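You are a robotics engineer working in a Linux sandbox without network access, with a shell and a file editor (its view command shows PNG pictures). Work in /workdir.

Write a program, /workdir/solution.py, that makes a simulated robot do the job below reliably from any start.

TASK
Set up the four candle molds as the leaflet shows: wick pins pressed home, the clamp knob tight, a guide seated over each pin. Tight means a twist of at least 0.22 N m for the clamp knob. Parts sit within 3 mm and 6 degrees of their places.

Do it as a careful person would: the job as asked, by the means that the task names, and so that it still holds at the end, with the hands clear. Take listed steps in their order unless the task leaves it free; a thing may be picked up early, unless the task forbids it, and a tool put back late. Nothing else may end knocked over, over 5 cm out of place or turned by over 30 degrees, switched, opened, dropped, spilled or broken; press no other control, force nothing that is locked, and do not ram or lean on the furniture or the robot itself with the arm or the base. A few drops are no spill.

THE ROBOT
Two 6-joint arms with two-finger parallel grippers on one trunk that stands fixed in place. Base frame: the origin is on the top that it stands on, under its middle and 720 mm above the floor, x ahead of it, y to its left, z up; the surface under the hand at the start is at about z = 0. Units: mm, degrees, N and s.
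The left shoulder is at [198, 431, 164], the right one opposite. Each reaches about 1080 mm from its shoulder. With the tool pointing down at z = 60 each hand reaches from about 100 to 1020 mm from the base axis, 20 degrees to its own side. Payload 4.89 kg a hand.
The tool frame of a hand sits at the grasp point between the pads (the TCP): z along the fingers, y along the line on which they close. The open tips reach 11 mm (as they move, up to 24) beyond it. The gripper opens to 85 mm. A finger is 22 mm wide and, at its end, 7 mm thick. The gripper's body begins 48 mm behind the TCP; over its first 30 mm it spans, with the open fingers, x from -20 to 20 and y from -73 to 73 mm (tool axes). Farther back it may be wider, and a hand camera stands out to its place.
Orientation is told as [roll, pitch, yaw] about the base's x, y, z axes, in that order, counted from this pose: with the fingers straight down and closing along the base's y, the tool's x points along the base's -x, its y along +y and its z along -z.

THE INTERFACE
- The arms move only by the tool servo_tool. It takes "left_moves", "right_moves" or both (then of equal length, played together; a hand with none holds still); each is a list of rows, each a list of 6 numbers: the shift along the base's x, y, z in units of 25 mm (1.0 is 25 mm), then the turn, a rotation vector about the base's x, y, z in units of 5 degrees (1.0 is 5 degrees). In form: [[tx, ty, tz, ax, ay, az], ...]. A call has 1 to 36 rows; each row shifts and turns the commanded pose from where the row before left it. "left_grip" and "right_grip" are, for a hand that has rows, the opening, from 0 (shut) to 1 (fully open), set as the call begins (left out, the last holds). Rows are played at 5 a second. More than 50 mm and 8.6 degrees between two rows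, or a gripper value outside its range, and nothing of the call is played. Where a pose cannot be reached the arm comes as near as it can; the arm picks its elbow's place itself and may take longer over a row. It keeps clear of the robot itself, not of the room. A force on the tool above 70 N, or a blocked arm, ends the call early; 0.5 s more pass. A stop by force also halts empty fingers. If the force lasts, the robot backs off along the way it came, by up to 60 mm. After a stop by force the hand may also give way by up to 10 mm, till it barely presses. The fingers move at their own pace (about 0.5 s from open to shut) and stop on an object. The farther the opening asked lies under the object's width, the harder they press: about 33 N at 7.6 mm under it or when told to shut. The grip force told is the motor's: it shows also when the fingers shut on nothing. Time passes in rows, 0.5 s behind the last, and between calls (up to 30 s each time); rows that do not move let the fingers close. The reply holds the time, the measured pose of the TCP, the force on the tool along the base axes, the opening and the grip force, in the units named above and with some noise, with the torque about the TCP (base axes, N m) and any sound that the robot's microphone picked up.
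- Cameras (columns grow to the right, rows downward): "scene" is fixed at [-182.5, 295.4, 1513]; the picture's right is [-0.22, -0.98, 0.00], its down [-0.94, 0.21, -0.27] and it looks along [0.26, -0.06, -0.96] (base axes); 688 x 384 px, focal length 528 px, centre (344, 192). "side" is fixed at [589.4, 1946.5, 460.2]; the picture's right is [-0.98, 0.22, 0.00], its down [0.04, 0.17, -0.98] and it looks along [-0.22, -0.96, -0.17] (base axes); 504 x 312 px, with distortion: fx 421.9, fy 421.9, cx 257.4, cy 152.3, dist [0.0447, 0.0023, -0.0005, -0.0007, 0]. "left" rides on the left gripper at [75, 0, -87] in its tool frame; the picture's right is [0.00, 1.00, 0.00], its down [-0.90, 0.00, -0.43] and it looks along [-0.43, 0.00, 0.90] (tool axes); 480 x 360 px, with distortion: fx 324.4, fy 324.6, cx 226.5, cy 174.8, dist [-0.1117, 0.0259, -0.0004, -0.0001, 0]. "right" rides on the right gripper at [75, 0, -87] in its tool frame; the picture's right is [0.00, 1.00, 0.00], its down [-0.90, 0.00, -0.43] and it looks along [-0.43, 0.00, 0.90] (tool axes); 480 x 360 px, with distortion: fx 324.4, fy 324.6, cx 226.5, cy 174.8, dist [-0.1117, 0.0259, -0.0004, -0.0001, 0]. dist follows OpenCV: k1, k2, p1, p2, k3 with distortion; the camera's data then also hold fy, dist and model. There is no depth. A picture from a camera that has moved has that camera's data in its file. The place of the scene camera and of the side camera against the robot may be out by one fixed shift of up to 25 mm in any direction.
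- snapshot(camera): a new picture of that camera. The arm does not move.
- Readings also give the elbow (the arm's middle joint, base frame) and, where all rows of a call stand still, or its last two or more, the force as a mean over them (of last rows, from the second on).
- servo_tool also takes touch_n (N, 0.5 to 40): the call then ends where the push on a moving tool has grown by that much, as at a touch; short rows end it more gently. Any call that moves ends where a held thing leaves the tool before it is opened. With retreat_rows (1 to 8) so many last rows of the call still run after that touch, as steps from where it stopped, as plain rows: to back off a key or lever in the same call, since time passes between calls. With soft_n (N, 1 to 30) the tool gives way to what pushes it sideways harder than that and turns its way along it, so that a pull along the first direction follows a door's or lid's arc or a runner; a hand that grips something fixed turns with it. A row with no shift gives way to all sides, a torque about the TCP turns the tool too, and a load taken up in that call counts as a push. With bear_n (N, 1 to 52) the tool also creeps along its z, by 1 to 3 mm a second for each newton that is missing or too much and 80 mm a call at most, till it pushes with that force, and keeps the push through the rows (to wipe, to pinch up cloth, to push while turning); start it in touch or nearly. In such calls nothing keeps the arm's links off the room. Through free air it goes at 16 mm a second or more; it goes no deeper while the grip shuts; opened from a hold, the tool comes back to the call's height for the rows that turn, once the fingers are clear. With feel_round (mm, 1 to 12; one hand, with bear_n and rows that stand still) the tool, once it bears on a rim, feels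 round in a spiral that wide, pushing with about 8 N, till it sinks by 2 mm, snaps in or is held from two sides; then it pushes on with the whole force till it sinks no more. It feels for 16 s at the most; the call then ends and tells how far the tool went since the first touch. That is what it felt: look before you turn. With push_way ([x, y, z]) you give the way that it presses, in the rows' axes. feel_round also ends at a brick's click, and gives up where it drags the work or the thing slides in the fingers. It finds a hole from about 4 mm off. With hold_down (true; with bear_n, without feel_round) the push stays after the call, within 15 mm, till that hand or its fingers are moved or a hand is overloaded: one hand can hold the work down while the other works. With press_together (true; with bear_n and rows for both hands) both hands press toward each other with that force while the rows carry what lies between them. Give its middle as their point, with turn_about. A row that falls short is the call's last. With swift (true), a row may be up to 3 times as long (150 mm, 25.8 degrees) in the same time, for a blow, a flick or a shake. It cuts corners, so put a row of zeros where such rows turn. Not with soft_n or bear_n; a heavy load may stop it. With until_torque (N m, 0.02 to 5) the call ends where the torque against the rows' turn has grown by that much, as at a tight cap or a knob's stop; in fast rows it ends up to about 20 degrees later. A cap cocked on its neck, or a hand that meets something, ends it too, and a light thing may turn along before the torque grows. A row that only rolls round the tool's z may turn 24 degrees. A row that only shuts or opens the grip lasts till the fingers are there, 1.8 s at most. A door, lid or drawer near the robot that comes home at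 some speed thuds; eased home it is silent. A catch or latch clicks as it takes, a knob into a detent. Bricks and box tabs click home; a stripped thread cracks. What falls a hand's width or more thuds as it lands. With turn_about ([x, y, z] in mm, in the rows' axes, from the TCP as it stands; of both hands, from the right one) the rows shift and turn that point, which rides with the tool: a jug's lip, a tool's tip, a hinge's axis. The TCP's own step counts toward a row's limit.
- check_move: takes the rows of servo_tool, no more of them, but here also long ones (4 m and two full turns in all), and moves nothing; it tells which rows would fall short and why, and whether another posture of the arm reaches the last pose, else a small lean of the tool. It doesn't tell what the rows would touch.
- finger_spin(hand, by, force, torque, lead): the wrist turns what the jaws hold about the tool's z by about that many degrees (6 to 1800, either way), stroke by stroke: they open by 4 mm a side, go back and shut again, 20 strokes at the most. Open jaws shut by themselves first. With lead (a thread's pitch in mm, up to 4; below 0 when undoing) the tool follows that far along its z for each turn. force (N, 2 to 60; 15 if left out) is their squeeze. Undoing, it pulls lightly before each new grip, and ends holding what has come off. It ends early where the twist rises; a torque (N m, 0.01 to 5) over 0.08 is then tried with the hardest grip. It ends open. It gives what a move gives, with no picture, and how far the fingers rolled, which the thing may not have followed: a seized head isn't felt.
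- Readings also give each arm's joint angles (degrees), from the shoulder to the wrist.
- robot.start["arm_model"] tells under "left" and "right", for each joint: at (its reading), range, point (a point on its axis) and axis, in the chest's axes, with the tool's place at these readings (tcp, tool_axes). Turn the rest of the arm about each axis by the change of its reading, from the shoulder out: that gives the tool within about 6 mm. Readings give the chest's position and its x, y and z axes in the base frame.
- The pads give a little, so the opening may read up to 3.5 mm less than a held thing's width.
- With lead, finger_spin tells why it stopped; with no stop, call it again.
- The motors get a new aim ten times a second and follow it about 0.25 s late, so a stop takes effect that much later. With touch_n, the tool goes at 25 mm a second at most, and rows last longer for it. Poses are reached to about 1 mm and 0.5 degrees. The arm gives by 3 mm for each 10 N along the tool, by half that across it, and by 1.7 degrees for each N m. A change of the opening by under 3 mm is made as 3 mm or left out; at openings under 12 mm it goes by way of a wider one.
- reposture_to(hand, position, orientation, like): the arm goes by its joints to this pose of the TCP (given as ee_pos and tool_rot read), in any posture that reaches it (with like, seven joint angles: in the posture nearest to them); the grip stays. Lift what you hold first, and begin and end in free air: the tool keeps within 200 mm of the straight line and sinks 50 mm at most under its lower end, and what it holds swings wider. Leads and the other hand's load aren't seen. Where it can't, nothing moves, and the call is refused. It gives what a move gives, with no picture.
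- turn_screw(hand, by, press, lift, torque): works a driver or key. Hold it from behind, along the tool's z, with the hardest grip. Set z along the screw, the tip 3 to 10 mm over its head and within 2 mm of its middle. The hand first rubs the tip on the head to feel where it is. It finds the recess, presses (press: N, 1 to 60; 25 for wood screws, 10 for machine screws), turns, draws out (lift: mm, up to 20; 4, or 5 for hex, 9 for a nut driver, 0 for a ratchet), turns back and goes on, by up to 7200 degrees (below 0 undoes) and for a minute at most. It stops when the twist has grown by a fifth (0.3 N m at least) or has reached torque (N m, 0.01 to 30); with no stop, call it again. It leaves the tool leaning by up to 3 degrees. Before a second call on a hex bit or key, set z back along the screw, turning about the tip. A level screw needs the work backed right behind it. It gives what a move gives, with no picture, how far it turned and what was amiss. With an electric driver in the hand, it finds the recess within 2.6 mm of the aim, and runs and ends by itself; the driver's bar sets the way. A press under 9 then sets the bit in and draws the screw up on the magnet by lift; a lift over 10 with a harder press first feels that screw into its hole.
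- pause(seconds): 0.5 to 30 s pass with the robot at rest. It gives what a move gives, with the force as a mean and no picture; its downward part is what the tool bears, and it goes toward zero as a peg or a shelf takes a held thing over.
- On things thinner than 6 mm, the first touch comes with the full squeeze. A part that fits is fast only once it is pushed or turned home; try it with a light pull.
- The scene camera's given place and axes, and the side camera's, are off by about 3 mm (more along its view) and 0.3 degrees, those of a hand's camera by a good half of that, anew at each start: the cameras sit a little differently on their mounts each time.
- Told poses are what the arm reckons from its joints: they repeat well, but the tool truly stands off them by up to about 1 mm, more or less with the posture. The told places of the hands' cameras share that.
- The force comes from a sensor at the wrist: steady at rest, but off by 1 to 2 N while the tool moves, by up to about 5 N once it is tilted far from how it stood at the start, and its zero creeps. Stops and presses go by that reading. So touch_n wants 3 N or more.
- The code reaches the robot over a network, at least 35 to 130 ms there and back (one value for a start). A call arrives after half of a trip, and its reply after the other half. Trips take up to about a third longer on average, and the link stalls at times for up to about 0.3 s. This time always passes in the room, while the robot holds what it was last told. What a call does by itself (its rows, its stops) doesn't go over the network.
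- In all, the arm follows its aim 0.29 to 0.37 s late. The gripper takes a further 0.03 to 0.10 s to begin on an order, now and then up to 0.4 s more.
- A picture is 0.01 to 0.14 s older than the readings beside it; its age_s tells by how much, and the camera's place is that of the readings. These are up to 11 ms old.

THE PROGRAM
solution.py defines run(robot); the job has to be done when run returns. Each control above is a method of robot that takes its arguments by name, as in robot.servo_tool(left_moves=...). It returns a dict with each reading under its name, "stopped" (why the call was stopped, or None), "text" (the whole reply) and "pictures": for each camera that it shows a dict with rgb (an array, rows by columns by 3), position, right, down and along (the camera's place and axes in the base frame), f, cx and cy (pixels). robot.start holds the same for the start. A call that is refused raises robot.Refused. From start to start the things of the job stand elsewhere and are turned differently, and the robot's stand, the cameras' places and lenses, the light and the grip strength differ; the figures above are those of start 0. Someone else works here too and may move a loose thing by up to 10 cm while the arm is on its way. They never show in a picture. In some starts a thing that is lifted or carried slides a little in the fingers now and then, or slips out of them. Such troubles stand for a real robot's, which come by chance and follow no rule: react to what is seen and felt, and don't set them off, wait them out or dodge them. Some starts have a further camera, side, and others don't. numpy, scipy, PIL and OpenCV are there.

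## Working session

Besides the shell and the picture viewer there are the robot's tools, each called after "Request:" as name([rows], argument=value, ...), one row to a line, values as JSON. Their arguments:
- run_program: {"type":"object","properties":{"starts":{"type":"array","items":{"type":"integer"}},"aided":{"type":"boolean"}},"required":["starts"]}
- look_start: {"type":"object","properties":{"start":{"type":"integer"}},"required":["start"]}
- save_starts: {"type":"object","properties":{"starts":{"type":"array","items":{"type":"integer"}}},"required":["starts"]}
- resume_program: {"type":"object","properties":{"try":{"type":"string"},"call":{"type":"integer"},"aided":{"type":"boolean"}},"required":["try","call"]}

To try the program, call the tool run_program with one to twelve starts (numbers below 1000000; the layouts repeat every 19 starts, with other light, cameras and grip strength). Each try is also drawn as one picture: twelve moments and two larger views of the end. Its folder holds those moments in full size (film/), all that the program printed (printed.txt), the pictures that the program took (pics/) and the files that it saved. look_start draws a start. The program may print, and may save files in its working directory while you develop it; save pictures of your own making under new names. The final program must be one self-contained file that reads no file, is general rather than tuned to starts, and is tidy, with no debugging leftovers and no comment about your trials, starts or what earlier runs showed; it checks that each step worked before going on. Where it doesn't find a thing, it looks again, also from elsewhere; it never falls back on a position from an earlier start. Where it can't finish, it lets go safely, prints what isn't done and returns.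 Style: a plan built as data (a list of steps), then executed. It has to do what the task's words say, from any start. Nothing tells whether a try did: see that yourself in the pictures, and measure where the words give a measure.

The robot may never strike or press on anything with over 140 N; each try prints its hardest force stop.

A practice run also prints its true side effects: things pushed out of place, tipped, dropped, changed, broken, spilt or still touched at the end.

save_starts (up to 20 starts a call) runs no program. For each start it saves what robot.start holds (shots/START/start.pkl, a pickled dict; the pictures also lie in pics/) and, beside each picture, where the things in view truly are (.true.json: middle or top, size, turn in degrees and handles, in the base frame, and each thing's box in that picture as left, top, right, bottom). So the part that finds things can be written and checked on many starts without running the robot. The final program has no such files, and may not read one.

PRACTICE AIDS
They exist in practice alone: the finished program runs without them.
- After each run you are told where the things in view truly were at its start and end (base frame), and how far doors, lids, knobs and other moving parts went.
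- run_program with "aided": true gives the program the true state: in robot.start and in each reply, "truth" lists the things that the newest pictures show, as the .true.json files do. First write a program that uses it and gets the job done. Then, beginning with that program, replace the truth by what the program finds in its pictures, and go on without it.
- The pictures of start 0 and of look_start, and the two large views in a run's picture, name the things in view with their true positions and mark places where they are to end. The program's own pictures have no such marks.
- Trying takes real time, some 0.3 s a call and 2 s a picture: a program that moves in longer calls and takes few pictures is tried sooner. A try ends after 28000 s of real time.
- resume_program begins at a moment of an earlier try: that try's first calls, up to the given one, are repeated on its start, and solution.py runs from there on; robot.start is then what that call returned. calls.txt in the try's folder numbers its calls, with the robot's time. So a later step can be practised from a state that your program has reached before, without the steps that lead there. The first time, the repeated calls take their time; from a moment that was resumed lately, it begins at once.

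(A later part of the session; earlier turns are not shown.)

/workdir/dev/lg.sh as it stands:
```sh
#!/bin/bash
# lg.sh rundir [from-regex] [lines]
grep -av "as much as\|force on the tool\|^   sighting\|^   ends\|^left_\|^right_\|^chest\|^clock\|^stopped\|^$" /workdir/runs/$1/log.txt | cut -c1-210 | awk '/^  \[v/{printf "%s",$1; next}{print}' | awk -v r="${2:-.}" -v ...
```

Request:
run_program(starts=[119,82,83,84,86,88,89,90,91,92,93,94])

```text
start 119: the program ran to its end; ended at 108 s after 83 calls; force stops 0; side effects: none; picture: runs/047_start119/film.png
truly, at the start (base frame, mm): mold base middle [275.0, 200.0, 62.0], turned -90.0 degrees; rubber seal middle [402.0, 52.0, 12.0], turned -120.0 degrees; mold tube middle [121.0, 306.0, 38.0], turned -112.0 degrees; pin guide middle [29.0, 90.0, 10.0], turned -131.0 degrees; rubber seal middle [182.0, 427.0, 12.0], turned 16.0 degrees; mold tube middle [445.0, 486.0, 38.0], turned -28.0 degrees; pin guide middle [426.0, 187.0, 10.0], turned 35.0 degrees; rubber seal middle [272.0, 578.0, 12.0], turned 46.0 degrees; mold tube middle [410.0, 638.0, 38.0], turned 16.0 degrees; pin guide middle [201.0, 348.0, 10.0], turned -22.0 degrees; rubber seal middle [143.0, 513.0, 12.0], turned -16.0 degrees; mold tube middle [303.0, 438.0, 38.0], turned -121.0 degrees; pin guide middle [471.0, -113.0, 10.0], turned -76.0 degrees; clamp plate middle [98.0, -216.0, 12.0], turned -178.0 degrees; wick pin middle [257.0, 57.0, 63.0], turned -67.0 degrees; wick pin middle [272.0, 20.0, 63.0], turned -67.0 degrees
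truly, at the end (base frame, mm): mold base middle [275.0, 200.0, 62.0], turned -90.0 degrees; rubber seal middle [402.0, 52.0, 12.0], turned -120.0 degrees; mold tube middle [121.0, 306.0, 38.0], turned -112.0 degrees; pin guide middle [29.0, 90.0, 10.0], turned -131.0 degrees; rubber seal middle [182.0, 427.0, 12.0], turned 16.0 degrees; mold tube middle [445.0, 486.0, 38.0], turned -28.0 degrees; pin guide middle [426.0, 187.0, 10.0], turned 35.0 degrees; rubber seal middle [272.0, 578.0, 12.0], turned 46.0 degrees; mold tube middle [410.0, 638.0, 38.0], turned 16.0 degrees; pin guide middle [201.0, 348.0, 10.0], turned -22.0 degrees; rubber seal middle [143.0, 513.0, 12.0], turned -16.0 degrees; mold tube middle [303.0, 438.0, 38.0], turned -121.0 degrees; pin guide middle [471.0, -113.0, 10.0], turned -76.0 degrees; clamp plate middle [98.0, -216.0, 12.0], turned -178.0 degrees; wick pin middle [257.0, 57.0, 63.0], turned -67.0 degrees; wick pin middle [272.0, 20.0, 63.0], turned -67.0 degrees
look over the table: not done yet
look over the table: not done yet
The left hand is not clear: the left arm can't go where it is sent
Not done: look over the table; find the mold base; check the right camera; check the left camera; find what is lost; draw the mold base clear of the shoulders; seat rubber seal 1; seat rubber seal 2; seat rubber seal 3; seat rubber seal 4; move the parts that the molds would hem in; insert wick pin 1; press home wick pin 1; insert wick pin 2; press home wick pin 2; insert wick pin 3; press home wick pin 3; insert wick pin 4; press home wick pin 4; stand mold tube 1; stand mold tube 2; stand mold tube 3; stand mold tube 4; lay on the clamp plate; put on the clamp knob; tighten the clamp knob; seat pin guide 1; seat pin guide 2; seat pin guide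 3; seat pin guide 4; look the molds over

start 82: the program ran to its end; ended at 1554 s after 738 calls; force stops 0; side effects: none; picture: runs/047_start82/film.png
truly, at the start (base frame, mm): mold base middle [270.0, 192.0, 62.0], turned -83.0 degrees; rubber seal middle [90.0, 233.0, 12.0], turned 50.0 degrees; mold tube middle [320.0, 455.0, 38.0], turned 9.0 degrees; pin guide middle [70.0, 92.0, 10.0], turned 116.0 degrees; rubber seal middle [340.0, 612.0, 12.0], turned -115.0 degrees; mold tube middle [446.0, 195.0, 38.0], turned -117.0 degrees; pin guide middle [382.0, 23.0, 10.0], turned 100.0 degrees; rubber seal middle [296.0, 365.0, 12.0], turned 86.0 degrees; mold tube middle [430.0, 524.0, 38.0], turned 150.0 degrees; rubber seal middle [233.0, 518.0, 12.0], turned -70.0 degrees; mold tube middle [83.0, 550.0, 38.0], turned -42.0 degrees; pin guide middle [436.0, -10.0, 10.0], turned 53.0 degrees; clamp plate middle [403.0, -256.0, 12.0], turned -17.0 degrees; clamp knob middle [436.0, 63.0, 13.0], turned -58.0 degrees; pillar candle middle [690.0, -300.0, 60.0], turned -90.0 degrees; pillar candle middle [650.0, -410.0, 60.0], turned -73.0 degrees
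truly, at the end (base frame, mm): mold base middle [270.0, 193.0, 62.0], turned -83.0 degrees; rubber seal middle [224.0, 229.0, 23.0], turned 162.0 degrees; mold tube middle [224.0, 229.0, 63.0], turned 45.0 degrees; pin guide middle [225.0, 229.0, 103.0], turned -128.0 degrees; rubber seal middle [233.0, 145.0, 23.0], turned -60.0 degrees; mold tube middle [308.0, 240.0, 63.0], turned 158.0 degrees; pin guide middle [307.0, 240.0, 103.0], turned -38.0 degrees; rubber seal middle [307.0, 239.0, 23.0], turned -146.0 degrees; mold tube middle [234.0, 145.0, 63.0], turned -173.0 degrees; pin guide middle [317.0, 155.0, 103.0], turned 51.0 degrees; rubber seal middle [318.0, 156.0, 23.0], turned -162.0 degrees; mold tube middle [318.0, 156.0, 63.0], turned -35.0 degrees; pin guide middle [234.0, 145.0, 103.0], turned 142.0 degrees; clamp plate middle [271.0, 193.0, 101.0], turned 7.0 degrees; wick pin middle [307.0, 239.0, 74.0], turned -106.0 degrees; wick pin middle [224.0, 229.0, 75.0], turned 165.0 degrees
seat rubber seal 4: the rubber seal is not where it should be
put on the clamp knob: the clamp knob is not where it should be
The four molds are set up.

start 83: the program ran to its end; ended at 1517 s after 768 calls; force stops 0; side effects: none; picture: runs/047_start83/film.png
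truly, at the start (base frame, mm): mold base middle [217.0, 222.0, 62.0], turned 6.0 degrees; rubber seal middle [386.0, 134.0, 12.0], turned 132.0 degrees; mold tube middle [424.0, 313.0, 38.0], turned -179.0 degrees; pin guide middle [103.0, 38.0, 10.0], turned 15.0 degrees; rubber seal middle [202.0, 389.0, 12.0], turned -106.0 degrees; mold tube middle [212.0, 484.0, 38.0], turned 134.0 degrees; pin guide middle [426.0, 63.0, 10.0], turned 167.0 degrees; rubber seal middle [451.0, 433.0, 12.0], turned 17.0 degrees; mold tube middle [179.0, 681.0, 38.0], turned -170.0 degrees; pin guide middle [310.0, 72.0, 10.0], turned -68.0 degrees; rubber seal middle [334.0, 406.0, 12.0], turned 70.0 degrees; mold tube middle [400.0, 574.0, 38.0], turned -123.0 degrees; pin guide middle [367.0, -182.0, 10.0], turned -112.0 degrees; clamp plate middle [98.0, -207.0, 12.0], turned -18.0 degrees; clamp knob middle [30.0, 115.0, 13.0], turned 158.0 degrees; leaflet middle [639.0, 117.0, 133.0], turned -95.0 degrees
truly, at the end (base frame, mm): mold base middle [244.0, 184.0, 62.0], turned 2.0 degrees; rubber seal middle [284.0, 228.0, 23.0], turned -46.0 degrees; mold tube middle [285.0, 229.0, 63.0], turned 79.0 degrees; pin guide middle [288.0, 143.0, 103.0], turned 47.0 degrees; rubber seal middle [288.0, 143.0, 23.0], turned 89.0 degrees; mold tube middle [288.0, 143.0, 63.0], turned -148.0 degrees; pin guide middle [199.0, 225.0, 103.0], turned 47.0 degrees; rubber seal middle [203.0, 141.0, 23.0], turned 95.0 degrees; mold tube middle [204.0, 141.0, 63.0], turned 162.0 degrees; pin guide middle [284.0, 229.0, 103.0], turned 137.0 degrees; rubber seal middle [200.0, 225.0, 23.0], turned -48.0 degrees; mold tube middle [200.0, 225.0, 63.0], turned -89.0 degrees; pin guide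 middle [204.0, 140.0, 103.0], turned -43.0 degrees; clamp plate middle [244.0, 184.0, 101.0], turned 2.0 degrees; wick pin middle [284.0, 228.0, 74.0], turned 48.0 degrees; wick pin middle [200.0, 225.0, 74.0], turned -19.0 degrees
seat pin guide 1: the pin guide is not where it should be
The four molds are set up.

start 84: the program ran to its end; ended at 1287 s after 643 calls; force stops 0; side effects: none; picture: runs/047_start84/film.png
truly, at the start (base frame, mm): mold base middle [362.0, 0.0, 62.0], turned 179.0 degrees; rubber seal middle [106.0, 160.0, 12.0], turned 137.0 degrees; mold tube middle [274.0, 140.0, 38.0], turned -97.0 degrees; pin guide middle [330.0, -295.0, 10.0], turned 137.0 degrees; rubber seal middle [180.0, 41.0, 12.0], turned 116.0 degrees; mold tube middle [398.0, 179.0, 38.0], turned -91.0 degrees; pin guide middle [312.0, -167.0, 10.0], turned -117.0 degrees; rubber seal middle [179.0, 282.0, 12.0], turned -110.0 degrees; mold tube middle [314.0, 273.0, 38.0], turned 155.0 degrees; pin guide middle [201.0, -46.0, 10.0], turned 168.0 degrees; rubber seal middle [201.0, 435.0, 12.0], turned -98.0 degrees; mold tube middle [362.0, 442.0, 38.0], turned 97.0 degrees; pin guide middle [381.0, -214.0, 10.0], turned 142.0 degrees; clamp plate middle [265.0, -448.0, 12.0], turned 23.0 degrees; wick pin middle [142.0, -126.0, 63.0], turned -73.0 degrees; wick pin middle [166.0, -202.0, 63.0], turned -73.0 degrees
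truly, at the end (base frame, mm): mold base middle [362.0, 0.0, 62.0], turned 179.0 degrees; rubber seal middle [320.0, 43.0, 23.0], turned -113.0 degrees; mold tube middle [320.0, 44.0, 63.0], turned -8.0 degrees; pin guide middle [403.0, -43.0, 103.0], turned -136.0 degrees; rubber seal middle [405.0, 42.0, 23.0], turned -96.0 degrees; mold tube middle [405.0, 42.0, 63.0], turned -167.0 degrees; pin guide middle [321.0, 43.0, 103.0], turned -136.0 degrees; rubber seal middle [318.0, -41.0, 23.0], turned -141.0 degrees; mold tube middle [318.0, -42.0, 63.0], turned -151.0 degrees; pin guide middle [406.0, 42.0, 103.0], turned 133.0 degrees; rubber seal middle [403.0, -43.0, 23.0], turned -25.0 degrees; mold tube middle [403.0, -43.0, 63.0], turned 80.0 degrees; pin guide middle [319.0, -40.0, 103.0], turned -47.0 degrees; clamp plate middle [361.0, 0.0, 101.0], turned 88.0 degrees; wick pin middle [405.0, 42.0, 74.0], turned 22.0 degrees; wick pin middle [320.0, 43.0, 74.0], turned 111.0 degrees
The four molds are set up.

start 86: the program ran to its end; ended at 1829 s after 892 calls; force stops 0; side effects: none; picture: runs/047_start86/film.png
truly, at the start (base frame, mm): mold base middle [276.0, -112.0, 62.0], turned -90.0 degrees; rubber seal middle [89.0, -100.0, 12.0], turned -80.0 degrees; mold tube middle [414.0, 261.0, 38.0], turned 154.0 degrees; pin guide middle [202.0, -270.0, 10.0], turned 109.0 degrees; rubber seal middle [67.0, 292.0, 12.0], turned 153.0 degrees; mold tube middle [415.0, -185.0, 38.0], turned 93.0 degrees; pin guide middle [-7.0, -280.0, 10.0], turned -142.0 degrees; rubber seal middle [299.0, 83.0, 12.0], turned -14.0 degrees; mold tube middle [459.0, 169.0, 38.0], turned 79.0 degrees; pin guide middle [361.0,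 -284.0, 10.0], turned 88.0 degrees; rubber seal middle [244.0, 223.0, 12.0], turned -177.0 degrees; mold tube middle [279.0, 377.0, 38.0], turned 23.0 degrees; pin guide middle [12.0, -198.0, 10.0], turned 64.0 degrees; clamp plate middle [219.0, -594.0, 12.0], turned -108.0 degrees; clamp knob middle [490.0, -329.0, 13.0], turned -26.0 degrees; pillar candle middle [690.0, -600.0, 60.0], turned -90.0 degrees
truly, at the end (base frame, mm): mold base middle [276.0, -112.0, 62.0], turned -90.0 degrees; rubber seal middle [234.0, -70.0, 23.0], turned 145.0 degrees; mold tube middle [234.0, -155.0, 63.0], turned -160.0 degrees; pin guide middle [235.0, -71.0, 103.0], turned -134.0 degrees; rubber seal middle [319.0, -154.0, 23.0], turned 19.0 degrees; mold tube middle [318.0, -70.0, 63.0], turned 139.0 degrees; pin guide middle [319.0, -154.0, 103.0], turned -134.0 degrees; rubber seal middle [318.0, -70.0, 23.0], turned 107.0 degrees; mold tube middle [234.0, -71.0, 63.0], turned 94.0 degrees; pin guide middle [318.0, -70.0, 103.0], turned -45.0 degrees; rubber seal middle [235.0, -155.0, 23.0], turned -71.0 degrees; mold tube middle [318.0, -153.0, 63.0], turned -162.0 degrees; pin guide middle [234.0, -156.0, 103.0], turned 136.0 degrees; clamp plate middle [276.0, -112.0, 101.0], turned 0.0 degrees; wick pin middle [318.0, -70.0, 74.0], turned 10.0 degrees; wick pin middle [235.0, -155.0, 74.0], turned 67.0 degrees
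stand mold tube 4: the mold tube has left the left hand
stand mold tube 4: the mold tube is not where it should be
stand mold tube 4: the mold tube has left the left hand
The four molds are set up.

start 88: the program ran to its end; ended at 1451 s after 705 calls; force stops 0; side effects: none; picture: runs/047_start88/film.png
truly, at the start (base frame, mm): mold base middle [265.0, 235.0, 62.0], turned -86.0 degrees; rubber seal middle [327.0, 86.0, 12.0], turned 140.0 degrees; mold tube middle [513.0, 557.0, 38.0], turned -20.0 degrees; pin guide middle [369.0, -155.0, 10.0], turned -99.0 degrees; rubber seal middle [407.0, 308.0, 12.0], turned 7.0 degrees; mold tube middle [204.0, 483.0, 38.0], turned -112.0 degrees; pin guide middle [397.0, 184.0, 10.0], turned 66.0 degrees; rubber seal middle [141.0, 637.0, 12.0], turned 94.0 degrees; mold tube middle [436.0, 394.0, 38.0], turned -54.0 degrees; pin guide middle [495.0, -152.0, 10.0], turned 139.0 degrees; rubber seal middle [325.0, 712.0, 12.0], turned -24.0 degrees; mold tube middle [304.0, 520.0, 38.0], turned 39.0 degrees; pin guide middle [130.0, -16.0, 10.0], turned -58.0 degrees; clamp plate middle [203.0, -248.0, 12.0], turned -168.0 degrees; wick pin middle [198.0, 79.0, 63.0], turned -90.0 degrees; wick pin middle [198.0, 39.0, 63.0], turned -90.0 degrees
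truly, at the end (base frame, mm): mold base middle [276.0, 217.0, 62.0], turned -88.0 degrees; rubber seal middle [233.0, 258.0, 23.0], turned 35.0 degrees; mold tube middle [236.0, 173.0, 63.0], turned 28.0 degrees; pin guide middle [233.0, 258.0, 103.0], turned 47.0 degrees; rubber seal middle [317.0, 261.0, 23.0], turned 174.0 degrees; mold tube middle [320.0, 176.0, 63.0], turned -6.0 degrees; pin guide middle [320.0, 176.0, 103.0], turned -133.0 degrees; rubber seal middle [320.0, 176.0, 23.0], turned 6.0 degrees; mold tube middle [317.0, 261.0, 63.0], turned -173.0 degrees; pin guide middle [236.0, 173.0, 103.0], turned -43.0 degrees; rubber seal middle [236.0, 173.0, 23.0], turned -6.0 degrees; mold tube middle [232.0, 258.0, 63.0], turned 69.0 degrees; pin guide middle [317.0, 261.0, 103.0], turned 137.0 degrees; clamp plate middle [277.0, 217.0, 101.0], turned -178.0 degrees; wick pin middle [317.0, 261.0, 74.0], turned 46.0 degrees; wick pin middle [233.0, 258.0, 74.0], turned -21.0 degrees
seat pin guide 4: the pin guide has to be taken another way
The four molds are set up.

start 89: the program ran to its end; ended at 1367 s after 664 calls; force stops 0; side effects: none; picture: runs/047_start89/film.png
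truly, at the start (base frame, mm): mold base middle [196.0, 124.0, 62.0], turned 178.0 degrees; rubber seal middle [199.0, 411.0, 12.0], turned 10.0 degrees; mold tube middle [459.0, 336.0, 38.0], turned -76.0 degrees; pin guide middle [415.0, -298.0, 10.0], turned 93.0 degrees; rubber seal middle [92.0, 271.0, 12.0], turned -93.0 degrees; mold tube middle [357.0, 7.0, 38.0], turned -89.0 degrees; pin guide middle [330.0, 180.0, 10.0], turned 51.0 degrees; rubber seal middle [205.0, 319.0, 12.0], turned -124.0 degrees; mold tube middle [360.0, 345.0, 38.0], turned -88.0 degrees; pin guide middle [332.0, 249.0, 10.0], turned 45.0 degrees; rubber seal middle [274.0, 614.0, 12.0], turned 13.0 degrees; mold tube middle [295.0, 430.0, 38.0], turned -87.0 degrees; pin guide middle [470.0, 180.0, 10.0], turned -39.0 degrees; clamp plate middle [204.0, -287.0, 12.0], turned 160.0 degrees; wick pin middle [218.0, -8.0, 63.0], turned -74.0 degrees; wick pin middle [229.0, -46.0, 63.0], turned -74.0 degrees
truly, at the end (base frame, mm): mold base middle [196.0, 123.0, 62.0], turned 178.0 degrees; rubber seal middle [239.0, 164.0, 23.0], turned 157.0 degrees; mold tube middle [236.0, 80.0, 63.0], turned -92.0 degrees; pin guide middle [239.0, 164.0, 103.0], turned -47.0 degrees; rubber seal middle [154.0, 167.0, 23.0], turned 130.0 degrees; mold tube middle [154.0, 167.0, 63.0], turned -61.0 degrees; pin guide middle [152.0, 82.0, 103.0], turned 133.0 degrees; rubber seal middle [152.0, 82.0, 23.0], turned -96.0 degrees; mold tube middle [152.0, 83.0, 63.0], turned -44.0 degrees; pin guide middle [155.0, 166.0, 103.0], turned 43.0 degrees; rubber seal middle [237.0, 80.0, 23.0], turned 176.0 degrees; mold tube middle [239.0, 164.0, 63.0], turned -32.0 degrees; pin guide middle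 [235.0, 80.0, 103.0], turned -137.0 degrees; clamp plate middle [195.0, 123.0, 101.0], turned 178.0 degrees; wick pin middle [154.0, 167.0, 74.0], turned 158.0 degrees; wick pin middle [152.0, 82.0, 74.0], turned 45.0 degrees
The four molds are set up.

start 90: the program ran to its end; ended at 1498 s after 732 calls; force stops 0; side effects: none; picture: runs/047_start90/film.png
truly, at the start (base frame, mm): mold base middle [275.0, 0.0, 62.0], turned -90.0 degrees; rubber seal middle [445.0, 99.0, 12.0], turned 20.0 degrees; mold tube middle [365.0, -231.0, 38.0], turned -96.0 degrees; pin guide middle [582.0, -341.0, 10.0], turned -151.0 degrees; rubber seal middle [127.0, -6.0, 12.0], turned 112.0 degrees; mold tube middle [299.0, 341.0, 26.0], turned -104.0 degrees; pin guide middle [437.0, -334.0, 10.0], turned -41.0 degrees; rubber seal middle [243.0, 196.0, 12.0], turned 100.0 degrees; mold tube middle [395.0, 207.0, 38.0], turned 95.0 degrees; pin guide middle [132.0, -141.0, 10.0], turned -107.0 degrees; rubber seal middle [429.0, 468.0, 12.0], turned -53.0 degrees; mold tube middle [291.0, 392.0, 38.0], turned 152.0 degrees; pin guide middle [472.0, -79.0, 10.0], turned -134.0 degrees; clamp plate middle [276.0, -484.0, 12.0], turned 48.0 degrees; clamp knob middle [437.0, -267.0, 13.0], turned -4.0 degrees; leaflet middle [630.0, -75.0, 133.0], turned -88.0 degrees
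truly, at the end (base frame, mm): mold base middle [275.0, 0.0, 62.0], turned -90.0 degrees; rubber seal middle [316.0, 42.0, 23.0], turned 154.0 degrees; mold tube middle [233.0, 43.0, 63.0], turned -171.0 degrees; pin guide middle [318.0, -42.0, 103.0], turned 45.0 degrees; rubber seal middle [233.0, 42.0, 23.0], turned -82.0 degrees; mold tube middle [317.0, -42.0, 63.0], turned -45.0 degrees; pin guide middle [234.0, -43.0, 103.0], turned 135.0 degrees; rubber seal middle [232.0, -43.0, 23.0], turned -143.0 degrees; mold tube middle [316.0, 42.0, 63.0], turned 2.0 degrees; pin guide middle [234.0, 42.0, 103.0], turned -135.0 degrees; rubber seal middle [317.0, -42.0, 23.0], turned -83.0 degrees; mold tube middle [233.0, -43.0, 63.0], turned -89.0 degrees; pin guide middle [317.0, 42.0, 103.0], turned -44.0 degrees; clamp plate middle [275.0, 0.0, 101.0], turned -180.0 degrees; wick pin middle [316.0, 42.0, 74.0], turned 39.0 degrees; wick pin middle [233.0, 42.0, 74.0], turned 113.0 degrees
seat rubber seal 3: the rubber seal has left the left hand
stand mold tube 4: the mold tube is not where it should be
The four molds are set up.

start 91: the program ran to its end; ended at 1477 s after 721 calls; force stops 0; side effects: none; picture: runs/047_start91/film.png
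truly, at the start (base frame, mm): mold base middle [271.0, -11.0, 62.0], turned -87.0 degrees; rubber seal middle [254.0, 149.0, 12.0], turned -21.0 degrees; mold tube middle [362.0, 318.0, 38.0], turned -103.0 degrees; pin guide middle [372.0, 145.0, 10.0], turned -13.0 degrees; rubber seal middle [93.0, 221.0, 12.0], turned -166.0 degrees; mold tube middle [363.0, 228.0, 38.0], turned -116.0 degrees; pin guide middle [404.0, -159.0, 10.0], turned -30.0 degrees; rubber seal middle [188.0, 310.0, 12.0], turned 16.0 degrees; mold tube middle [450.0, 103.0, 38.0], turned -175.0 degrees; pin guide middle [210.0, -147.0, 10.0], turned 27.0 degrees; rubber seal middle [279.0, 458.0, 12.0], turned 157.0 degrees; mold tube middle [449.0, 348.0, 38.0], turned 47.0 degrees; pin guide middle [451.0, -63.0, 10.0], turned 159.0 degrees; clamp plate middle [289.0, -372.0, 12.0], turned 31.0 degrees; clamp knob middle [496.0, -243.0, 13.0], turned 78.0 degrees; leaflet middle [658.0, -36.0, 133.0], turned -90.0 degrees
truly, at the end (base frame, mm): mold base middle [270.0, -11.0, 62.0], turned -87.0 degrees; rubber seal middle [311.0, 33.0, 23.0], turned 102.0 degrees; mold tube middle [230.0, -55.0, 63.0], turned -69.0 degrees; pin guide middle [311.0, 34.0, 103.0], turned -42.0 degrees; rubber seal middle [226.0, 29.0, 23.0], turned 62.0 degrees; mold tube middle [226.0, 29.0, 63.0], turned -54.0 degrees; pin guide middle [230.0, -54.0, 103.0], turned 138.0 degrees; rubber seal middle [231.0, -55.0, 23.0], turned -41.0 degrees; mold tube middle [311.0, 33.0, 63.0], turned 113.0 degrees; pin guide middle [226.0, 30.0, 103.0], turned -132.0 degrees; rubber seal middle [314.0, -51.0, 23.0], turned 95.0 degrees; mold tube middle [314.0, -51.0, 63.0], turned 39.0 degrees; pin guide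 middle [314.0, -51.0, 103.0], turned -132.0 degrees; clamp plate middle [270.0, -11.0, 101.0], turned 92.0 degrees; wick pin middle [311.0, 33.0, 74.0], turned 24.0 degrees; wick pin middle [230.0, -55.0, 75.0], turned 25.0 degrees
seat rubber seal 4: the rubber seal has left the left hand
put on the clamp knob: the clamp knob is not where it should be
The four molds are set up.

start 92: the program ran to its end; ended at 1407 s after 663 calls; force stops 0; side effects: none; picture: runs/047_start92/film.png
truly, at the start (base frame, mm): mold base middle [218.0, -88.0, 62.0], turned -91.0 degrees; rubber seal middle [360.0, -44.0, 12.0], turned -166.0 degrees; mold tube middle [220.0, 65.0, 38.0], turned -48.0 degrees; pin guide middle [173.0, -287.0, 10.0], turned -26.0 degrees; rubber seal middle [188.0, 198.0, 12.0], turned 44.0 degrees; mold tube middle [66.0, 118.0, 38.0], turned 150.0 degrees; pin guide middle [303.0, -480.0, 10.0], turned -158.0 degrees; rubber seal middle [281.0, 300.0, 12.0], turned -72.0 degrees; mold tube middle [324.0, 67.0, 38.0], turned -121.0 degrees; pin guide middle [405.0, -164.0, 10.0], turned -173.0 degrees; rubber seal middle [412.0, 106.0, 12.0], turned 156.0 degrees; mold tube middle [192.0, 323.0, 38.0], turned -146.0 degrees; pin guide middle [443.0, -43.0, 10.0], turned 166.0 degrees; clamp plate middle [481.0, -469.0, 12.0], turned -126.0 degrees; wick pin middle [283.0, -238.0, 63.0], turned -90.0 degrees; wick pin middle [283.0, -278.0, 63.0], turned -90.0 degrees
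truly, at the end (base frame, mm): mold base middle [217.0, -88.0, 62.0], turned -91.0 degrees; rubber seal middle [260.0, -47.0, 23.0], turned -31.0 degrees; mold tube middle [260.0, -47.0, 63.0], turned -109.0 degrees; pin guide middle [176.0, -46.0, 103.0], turned 44.0 degrees; rubber seal middle [176.0, -45.0, 23.0], turned 161.0 degrees; mold tube middle [174.0, -130.0, 63.0], turned -122.0 degrees; pin guide middle [258.0, -132.0, 103.0], turned 44.0 degrees; rubber seal middle [258.0, -131.0, 23.0], turned -60.0 degrees; mold tube middle [176.0, -46.0, 63.0], turned -47.0 degrees; pin guide middle [173.0, -130.0, 103.0], turned 134.0 degrees; rubber seal middle [174.0, -130.0, 23.0], turned -129.0 degrees; mold tube middle [259.0, -131.0, 63.0], turned -133.0 degrees; pin guide middle [259.0, -47.0, 103.0], turned 134.0 degrees; clamp plate middle [218.0, -89.0, 101.0], turned -91.0 degrees; wick pin middle [260.0, -47.0, 75.0], turned -21.0 degrees; wick pin middle [176.0, -45.0, 74.0], turned 109.0 degrees
seat pin guide 1: the pin guide is not where it should be
The four molds are set up.

start 93: the program ran to its end; ended at 1485 s after 358 calls; force stops 0; side effects: none; picture: runs/047_start93/film.png
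truly, at the start (base frame, mm): mold base middle [395.0, 135.0, 62.0], turned -89.0 degrees; rubber seal middle [296.0, 427.0, 12.0], turned 155.0 degrees; mold tube middle [249.0, 116.0, 38.0], turned 79.0 degrees; pin guide middle [306.0, -196.0, 10.0], turned -173.0 degrees; rubber seal middle [122.0, 158.0, 12.0], turned -23.0 degrees; mold tube middle [233.0, 279.0, 38.0], turned 132.0 degrees; pin guide middle [459.0, -251.0, 10.0], turned 114.0 degrees; rubber seal middle [135.0, 255.0, 12.0], turned 143.0 degrees; mold tube middle [183.0, 388.0, 38.0], turned 152.0 degrees; pin guide middle [110.0, 42.0, 10.0], turned -58.0 degrees; rubber seal middle [375.0, 280.0, 12.0], turned -54.0 degrees; mold tube middle [223.0, 592.0, 38.0], turned -106.0 degrees; pin guide middle [375.0, -111.0, 10.0], turned 116.0 degrees; clamp plate middle [126.0, -229.0, 12.0], turned -108.0 degrees; clamp knob middle [481.0, -168.0, 13.0], turned 20.0 degrees; pillar candle middle [690.0, -400.0, 60.0], turned -90.0 degrees
truly, at the end (base frame, mm): mold base middle [395.0, 135.0, 62.0], turned -89.0 degrees; rubber seal middle [296.0, 426.0, 12.0], turned 170.0 degrees; mold tube middle [249.0, 116.0, 38.0], turned 79.0 degrees; pin guide middle [306.0, -196.0, 10.0], turned -173.0 degrees; rubber seal middle [352.0, 176.0, 24.0], turned 99.0 degrees; mold tube middle [233.0, 279.0, 38.0], turned 132.0 degrees; pin guide middle [459.0, -251.0, 10.0], turned 114.0 degrees; rubber seal middle [354.0, 92.0, 24.0], turned 114.0 degrees; mold tube middle [183.0, 388.0, 38.0], turned 152.0 degrees; pin guide middle [110.0, 42.0, 10.0], turned -58.0 degrees; rubber seal middle [436.0, 178.0, 24.0], turned -52.0 degrees; mold tube middle [223.0, 592.0, 38.0], turned -106.0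 degrees; pin guide middle [375.0, -111.0, 10.0], turned 116.0 degrees; clamp plate middle [126.0, -229.0, 12.0], turned -108.0 degrees; clamp knob middle [481.0, -168.0, 13.0], turned 20.0 degrees
seat rubber seal 1: the rubber seal is not where it should be
seat rubber seal 4: the rubber seal has left the right hand
The rubber seal is missing.
The rubber seal is missing.
seat rubber seal 4: no rubber seal can be brought to its place
The rubber seal is missing.
seat rubber seal 4: no rubber seal can be brought to its place
The rubber seal is missing.
seat rubber seal 4: no rubber seal can be brought to its place
The rubber seal is missing.
seat rubber seal 4: no rubber seal can be brought to its place
The rubber seal is missing.
seat rubber seal 4: no rubber seal can be brought to its place
Not done: seat rubber seal 4; move the parts that the molds would hem in; insert wick pin 1; press home wick pin 1; insert wick pin 2; press home wick pin 2; insert wick pin 3; press home wick pin 3; insert wick pin 4; press home wick pin 4; stand mold tube 1; stand mold tube 2; stand mold tube 3; stand mold tube 4; lay on the clamp plate; put on the clamp knob; tighten the clamp knob; seat pin guide 1; seat pin guide 2; seat pin guide 3; seat pin guide 4; look the molds over

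start 94: the program ran to its end; ended at 1350 s after 658 calls; force stops 0; side effects: none; picture: runs/047_start94/film.png
truly, at the start (base frame, mm): mold base middle [299.0, 201.0, 62.0], turned 7.0 degrees; rubber seal middle [435.0, 348.0, 12.0], turned -116.0 degrees; mold tube middle [62.0, 228.0, 38.0], turned -124.0 degrees; pin guide middle [97.0, 113.0, 10.0], turned 154.0 degrees; rubber seal middle [255.0, 350.0, 12.0], turned 116.0 degrees; mold tube middle [452.0, 130.0, 38.0], turned -68.0 degrees; pin guide middle [407.0, -77.0, 10.0], turned 163.0 degrees; rubber seal middle [413.0, 633.0, 12.0], turned 15.0 degrees; mold tube middle [319.0, 503.0, 38.0], turned -110.0 degrees; pin guide middle [61.0, -85.0, 10.0], turned -104.0 degrees; rubber seal middle [436.0, 451.0, 12.0], turned 72.0 degrees; mold tube middle [116.0, 538.0, 38.0], turned -28.0 degrees; pin guide middle [359.0, 48.0, 10.0], turned 28.0 degrees; clamp plate middle [386.0, -208.0, 12.0], turned 104.0 degrees; wick pin middle [281.0, 50.0, 63.0], turned -114.0 degrees; wick pin middle [265.0, 13.0, 63.0], turned -114.0 degrees
truly, at the end (base frame, mm): mold base middle [299.0, 202.0, 62.0], turned 7.0 degrees; rubber seal middle [252.0, 238.0, 23.0], turned 75.0 degrees; mold tube middle [252.0, 238.0, 63.0], turned 108.0 degrees; pin guide middle [252.0, 238.0, 103.0], turned -128.0 degrees; rubber seal middle [336.0, 248.0, 23.0], turned -133.0 degrees; mold tube middle [336.0, 249.0, 63.0], turned -137.0 degrees; pin guide middle [263.0, 155.0, 103.0], turned 142.0 degrees; rubber seal middle [346.0, 165.0, 23.0], turned -7.0 degrees; mold tube middle [262.0, 154.0, 63.0], turned -74.0 degrees; pin guide middle [346.0, 165.0, 103.0], turned -128.0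 degrees; rubber seal middle [263.0, 154.0, 23.0], turned 123.0 degrees; mold tube middle [346.0, 165.0, 63.0], turned -6.0 degrees; pin guide middle [337.0, 249.0, 103.0], turned -38.0 degrees; clamp plate middle [299.0, 202.0, 101.0], turned -173.0 degrees; wick pin middle [336.0, 248.0, 74.0], turned 30.0 degrees; wick pin middle [252.0, 238.0, 74.0], turned -15.0 degrees
seat rubber seal 2: the rubber seal is not where it should be
The four molds are set up.
```

```bash
cd /workdir; dev/lg.sh 047_start119 . 60; grep -c " ok " /tmp/rand_a.txt; grep -v " ok " /tmp/rand_a.txt | cut -c1-160
```

```text
== look over the table 0 real 0 cpu 1
[v001  looked left 1 lost: [] (-500.0, 900.0) 0
   SHORT left False ['left hand would fall short: row 4, 5, 6, 7, 8, 9, 10, 11 (row 4: joint 1 at its end (1 is at the shoulder); short by 23.0 mm and 3.0 degrees; another posture of the arm reaches the last po
   SHORT left False ['left hand would fall short: row 10 (row 10: joint 2 at its end (1 is at the shoulder); short by 9.0 mm and 1.0 degrees; another posture of the arm reaches the last pose)'] [[ 15. 452. 383.
[v002  looked right 2 lost: [] [np.float64(-503.0), np.float64(897.0)] 0
[v003  looked right 3 lost: [] [np.float64(-503.0), np.float64(897.0)] 0
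[v004  looked right 4 lost: [] [np.float64(-503.0), np.float64(897.0)] 0
[v005  looked right 5 lost: [] [np.float64(-503.0), np.float64(897.0)] 0
[v006  looked right 6 lost: [] [np.float64(-497.0), np.float64(903.0)] 0
[v007  looked right 7 lost: [] [np.float64(-497.0), np.float64(903.0)] 0
[v008  looked left 8 lost: [] [np.float64(-497.0), np.float64(903.0)] 0
   SHORT left False ['left hand would fall short: row 17, 18, 19, 20, 21, 23, 25 (row 17: joint 2 at its end (1 is at the shoulder); short by 9.0 mm and 7.0 degrees; another posture of the arm reaches the last 
   SHORT left False ['left hand would fall short: row 17, 18, 19 (row 17: joint 1 at its end (1 is at the shoulder); short by 16.0 mm and 0.0 degrees; another posture of the arm reaches the last pose)'] [[-54. 
[v009  looked left 9 lost: [] [np.float64(-497.0), np.float64(903.0)] 0
[v010  looked right 10 lost: [] [np.float64(-497.0), np.float64(903.0)] 0
!! look over the table: not done yet
== look over the table 49 real 77 cpu 5
[v011  looked left 11 lost: [] [np.float64(-497.0), np.float64(903.0)] 0
   SHORT left False ['left hand would fall short: row 4, 5, 6, 7, 8, 9, 10, 15, 16 (row 4: joint 1 at its end (1 is at the shoulder); short by 34.0 mm and 5.0 degrees; another posture of the arm reaches the las
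[v012  looked right 12 lost: [] [np.float64(-497.0), np.float64(903.0)] 0
[v013  looked right 13 lost: [] [np.float64(-497.0), np.float64(903.0)] 0
[v014  looked right 14 lost: [] [np.float64(-497.0), np.float64(903.0)] 0
[v015  looked right 15 lost: [] [np.float64(-497.0), np.float64(903.0)] 0
[v016  looked right 16 lost: [] [np.float64(-497.0), np.float64(903.0)] 0
[v017  looked right 17 lost: [] [np.float64(-497.0), np.float64(903.0)] 0
[v018  looked left 18 lost: [] [np.float64(-497.0), np.float64(903.0)] 0
   SHORT left False ['left hand would fall short: row 36 (row 36: joint 2, 6 at its end (1 is at the shoulder); short by 13.0 mm and 0.0 degrees; another posture of the arm reaches the last pose)'] [[ 26. 597. 
   SHORT left False ['left hand would fall short: row 21, 22, 23 (row 21: joint 1 at its end (1 is at the shoulder); short by 16.0 mm and 0.0 degrees; another posture of the arm reaches the last pose)'] [[-54. 
[v019  looked left 19 lost: [] [np.float64(-497.0), np.float64(903.0)] 0
[v020  looked right 20 lost: [] [np.float64(-497.0), np.float64(903.0)] 0
!! look over the table: not done yet
   SHORT left False ['left hand would fall short: row 11, 12, 13, 14, 15, 16, 17, 18, 19, 20, 21, 22, 23 (row 11: joint 1 at its end (1 is at the shoulder); short by 8.0 mm and 1.0 degrees; another posture of t
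!! The left hand is not clear: the left arm can't go where it is sent
!! Not done: look over the table; find the mold base; check the right camera; check the left camera; find what is lost; draw the mold base clear of the shoulders; seat rubber seal 1; seat rubber seal 2; seat ru
78
311 TIMEOUT seat rubber seal 4|seat rubber seal 3  rows 60s cpu 240s
322 FAIL seat pin guide 4: no pin guide can be brought to its place seL seR seL seR1 > seL piR piR piR piR tuL tuL tuL tuL plR knR guR guR guL2 > guL rows 744s 
```

```bash
cd /workdir; dev/lg.sh 047_start93 "seat rubber seal 4" 70
```

```text
== seat rubber seal 4 276 real 462 cpu 25
take rubber seal right (294.3 426.6 28.3 | 0.0 0.0 60.0) 0 77.0 [0. 0. 1.] 276.1
[v034  sight rubber seal (1.2 0.4 0.0 | 0.0 0.0 0.0) 0.99 1.0
[v035  sight rubber seal (-0.0 0.1 0.0 | 0.0 0.0 0.0) 0.98 1.0
  closed 48.0 26.3 [-0.02 -0.57  3.16] (295.6 426.9 29.9 | -0.3 -0.2 60.1)
   stop right stopped in row 7 (right hand): the held thing left the tool; the commanded pose is now the 42.8 (301.3 425.0 128.0 | -0.1 -0.1 61.1) [-0.2 -0.1  0.3] 299.9
   SOUND ['heard: thud'] 299.9
!! seat rubber seal 4: the rubber seal has left the right hand
== find what is lost 300 real 500 cpu 28
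  examine [301. 425. 110.]
!! The rubber seal is missing.
== seat rubber seal 4 478 real 930 cpu 215
  examine [301. 425. 110.]
!! The rubber seal is missing.
!! seat rubber seal 4: no rubber seal can be brought to its place
== seat rubber seal 4 693 real 1423 cpu 413
  examine [301. 425. 110.]
!! The rubber seal is missing.
!! seat rubber seal 4: no rubber seal can be brought to its place
== seat rubber seal 4 893 real 1864 cpu 586
  examine [301. 425. 110.]
!! The rubber seal is missing.
!! seat rubber seal 4: no rubber seal can be brought to its place
== seat rubber seal 4 1090 real 2238 cpu 761
  examine [301. 425. 110.]
!! The rubber seal is missing.
!! seat rubber seal 4: no rubber seal can be brought to its place
== seat rubber seal 4 1269 real 2591 cpu 911
  examine [301. 425. 110.]
!! The rubber seal is missing.
!! seat rubber seal 4: no rubber seal can be brought to its place
!! Not done: seat rubber seal 4; move the parts that the molds would hem in; insert wick pin 1; press home wick pin 1; insert wick pin 2; press home wick pin 2; insert wick pin 3; press home wick pin 3; insert 
```

```bash
cd /workdir; head -c 1500 runs/047_start119/log.txt; echo; head -5 runs/047_start119/calls.txt | cut -c1-300; ls runs/047_start119 runs/047_start93 | head -60; cat dev/rv.py; cat dev/devlog.py 2>/dev/null | head -70; ls dev
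```

```text
== look over the table 0 real 0 cpu 1
  [v001 left]
  looked left 1 lost: [] (-500.0, 900.0) 0
   SHORT left False ['left hand would fall short: row 4, 5, 6, 7, 8, 9, 10, 11 (row 4: joint 1 at its end (1 is at the shoulder); short by 23.0 mm and 3.0 degrees; another posture of the arm reaches the last pose)'] [[-25. 462. 419.  30.   8. -12.]]
   SHORT left False ['left hand would fall short: row 10 (row 10: joint 2 at its end (1 is at the shoulder); short by 9.0 mm and 1.0 degrees; another posture of the arm reaches the last pose)'] [[ 15. 452. 383.  41. -10.  11.]]
  [v002 right]
  looked right 2 lost: [] [np.float64(-503.0), np.float64(897.0)] 0
  [v003 right]
  looked right 3 lost: [] [np.float64(-503.0), np.float64(897.0)] 0
  [v004 right]
  looked right 4 lost: [] [np.float64(-503.0), np.float64(897.0)] 0
  [v005 right]
  looked right 5 lost: [] [np.float64(-503.0), np.float64(897.0)] 0
  [v006 right]
  looked right 6 lost: [] [np.float64(-497.0), np.float64(903.0)] 0
  [v007 right]
  looked right 7 lost: [] [np.float64(-497.0), np.float64(903.0)] 0
  [v008 left]
  looked left 8 lost: [] [np.float64(-497.0), np.float64(903.0)] 0
   SHORT left False ['left hand would fall short: row 17, 18, 19, 20, 21, 23, 25 (row 17: joint 2 at its end (1 is at the shoulder); short by 9.0 mm and 7.0 degrees; another posture of the arm reaches the last pose)'] [[ 28. 461. 361.  23.   4.  44.]]
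   SHORT left False ['left hand would fall short: row 17, 18, 19 (row 17: joint 1 at its end (1 
1 0.1 s check_move
2 2.6 s servo_tool
3 2.6 s snapshot
4 3.0 s check_move
5 3.1 s check_move
runs/047_start119:
calls.txt
film
film.png
log.txt
pics
printed.txt
solution.py
v001.pkl
v002.pkl
v003.pkl
v004.pkl
v005.pkl
v006.pkl
v007.pkl
v008.pkl
v009.pkl
v010.pkl
v011.pkl
v012.pkl
v013.pkl
v014.pkl
v015.pkl
v016.pkl
v017.pkl
v018.pkl
v019.pkl
v020.pkl

runs/047_start93:
calls.txt
film
film.png
log.txt
pics
printed.txt
solution.py
v001.pkl
v002.pkl
v003.pkl
v004.pkl
v005.pkl
v006.pkl
v007.pkl
v008.pkl
v009.pkl
v010.pkl
v011.pkl
v012.pkl
v013.pkl
v014.pkl
v015.pkl
v016.pkl
v017.pkl
v018.pkl
v019.pkl
v020.pkl
v021.pkl
v022.pkl
v023.pkl
# saved views of a run
import sys; sys.path.insert(0,'/workdir/dev')
from off import *
import glob
class Snap(Rb):
    offline=True
    def snapshot(s,camera): return {'pictures':{camera:s.picture}}
def load(run,i):
    d=pickle.load(open(f'/workdir/runs/{run}/v{i:03d}.pkl','rb')); n=int(run.split('start')[1])
    pic=dict(d['picture']); pic['rgb']=cv2.imdecode(pic['rgb'],1)
    r=Snap(n); r.picture=pic; b=Bench(r); st=d['state']; restore(b,st)
    for a,s in zip(b.arms,st['arms']):
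        a.pose=a.aim=s['pose']; a.opening=s['opening']; a.tint=s['tint']; a.mount=s['mount']; a.grip=s['grip']; a.calibrated=s['calibrated']
        a.held=None if s['held'] is None else b.things[s['held']]
        if a.held: a.hold=min(a.held.kind.holds,key=lambda h:sum(getattr(h,k)!=v for k,v in s['hold'].items() if hasattr(h,k)))
    arm=b.arms[d['arm']=='right']; v=b.look(arm); v.rgb=pic['rgb']; v.truth=d.get('truth')
    return b,arm,v
def views(run,idx): return [load(run,i)[2] for i in idx]
def draw(v,items=(),scale=2,blind=True):
    im=cv2.resize(np.clip(v.colours*170,0,255).astype(np.uint8)[...,::-1],None,fx=scale,fy=scale,interpolation=cv2.INTER_CUBIC)
    if blind:
        cs,_=cv2.findContours(cv2.resize(v.blind,None,fx=scale,fy=scale,interpolation=0),cv2.RETR_LIST,cv2.CHAIN_APPROX_SIMPLE); cv2.drawContours(im,cs,-1,(255,128,0),1)
    for shape,pose in items:
        for pts,_,_ in shape.edges(pose,v,4.0):
            for p in v.pixels(apply(pose,pts)): cv2.circle(im,tuple(((p+.5)*scale-.5).round().astype(int).tolist()),1,(255,0,255),-1)
    return np.ascontiguousarray(im[::-1,::-1])
def sheet(ims,cols,out='/tmp/a.png'):
    ims=list(ims)
    while len(ims)%cols: ims.append(ims[0]*0)
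    cv2.imwrite(out,np.vstack([np.hstack(ims[i:i+cols]) for i in range(0,len(ims),cols)]))
def ortho(vs,z=0,xs=(-100,820),ys=(-1000,1000),pitch=3):
    P=plane(shift(z=z),np.arange(xs[1],xs[0],-pitch),np.arange(ys[1],ys[0],-pitch)); tot=np.zeros(P.shape,np.float32); w=np.zeros(P.shape[:2],np.float32)
    for v in vs:
        loc=v.local(P); px=v.lens(loc); k=v.sees(P)*((np.maximum(v.eye[2]-z,0)/length(loc))**10+.002)
        tot+=k[...,None]*v.read(v.colours,px); w+=k
    return np.clip(tot/(w[...,None]+1e-9)*170,0,255).astype(np.uint8)[...,::-1].copy()
import pickle, time, sys, warnings
warnings.filterwarnings('ignore', message='Gimbal')
np.set_printoptions(suppress=True, precision=2)
LOG = dict(file=None, n=0, t0=time.time(), level=1)
def desc(p):
    r = Rotation.from_matrix(p[:3, :3]).as_euler('xyz', degrees=True)
    return '(%.1f %.1f %.1f | %.1f %.1f %.1f)' % (*p[:3, 3], *r)
def log(*a, level=1):
    if LOG['file']: print(*a, file=LOG['file'], flush=True)
    elif level <= LOG['level']: print(*a)
def clock(bench): return '%.0f real %.0f cpu %.0f' % (max(a.reply['clock'] for a in bench.arms), time.time() - LOG['t0'], time.process_time())
def start_log(bench):
    if 'offline' in vars(type(bench.robot)): return
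    LOG['file'] = open('log.txt', 'w'); LOG['t0'] = time.time()
    import builtins
    globals()['print'] = lambda *a, **k: builtins.print(*a, **k) if 'file' in k else (builtins.print(*a), builtins.print('!!', *a, file=LOG['file'], flush=True))
def snap(bench):
    ix = {id(t): i for i, t in enumerate(bench.things)}
    return dict(things=[(t.kind.name, t.state, ix.get(id(t.carrier)), t.relative, t.site) for t in bench.things], leaflet=bench.leaflet, span=bench.span,
                arms=[dict(pose=a.pose, opening=a.opening, tint=a.tint, mount=a.mount, grip=a.grip, held=ix.get(id(a.held)),
                           hold=a.hold and {k: v for k, v in a.hold.__dict__.items() if k != 'grasps'}, calibrated=a.calibrated) for a in bench.arms])
def keep(bench, arm, view, picture):
    if 'offline' in vars(type(bench.robot)): return
    LOG['n'] += 1
    pic = dict(picture); pic['rgb'] = cv2.imencode('.png', picture['rgb'])[1]
    pickle.dump(dict(picture=pic, arm=arm.name, state=snap(bench), truth=LOG.get('truth')), open('v%03d.pkl' % LOG['n'], 'wb'))
    log('  [v%03d %s]' % (LOG['n'], arm.name))
def truth_near(kind, pose):
    m = kind.middle(pose); c = [t for t in LOG.get('truth') or [] if t['name'] == kind.name]
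    if not c: return ''
    t = min(c, key=lambda t: length(t['centre'] - m))
    return 'TRUE off %s tilt %s' % ((t['centre'] - m).round(0), t['tilt'])
a.png
b.png
build.sh
c.png
chk.py
col.py
d.png
d1.py
d2.py
devlog.py
dims1.py
dims2.py
dims3.py
drawl.py
e1.py
e2.py
e3.py
e4.py
e5.py
e6.py
e7.py
e8.py
ed.py
f_base.png
f_guide.png
f_guide8.png
f_knob.png
f_plate.png
f_plate8.png
f_rack.png
f_seal.png
f_seal8.png
f_tube.png
f_tube8.png
fall.py
fit0.py
from_v.py
hdr.py
inject.py
k.py
kin0.py
l2.py
layouts.pkl
layouts.py
left.png
lg.sh
lib.py
lib0.py
m8.pkl
m8_left.npy
m8_right.npy
mkresume.py
mont.py
off.py
ortho.py
ov0.png
ov1.png
ov2.png
ov3.png
overview.py
pins.py
probe.py
prof.py
r
resume.py
right.png
rv.py
sd.py
sd2.py
smoke.py
st.py
survey.py
sv.py
sv2.py
t1.py
t2.py
t3.py
t4.py
t5.py
t_lean.py
t_pin.py
t_pin8.py
t_seal.py
t_slid.py
t_slid2.py
t_survey.py
things.py
util.py
w6.py
w7.py
w8.py
why.py
why2.py
why3.py
why4.py
x0.py
x1.py
```

Request:
save_starts(starts=[119])

```text
shots/119: start.pkl, pics/000_scene.true.json, pics/000_right.true.json, pics/000_left.true.json, pics/000_side.true.json
```

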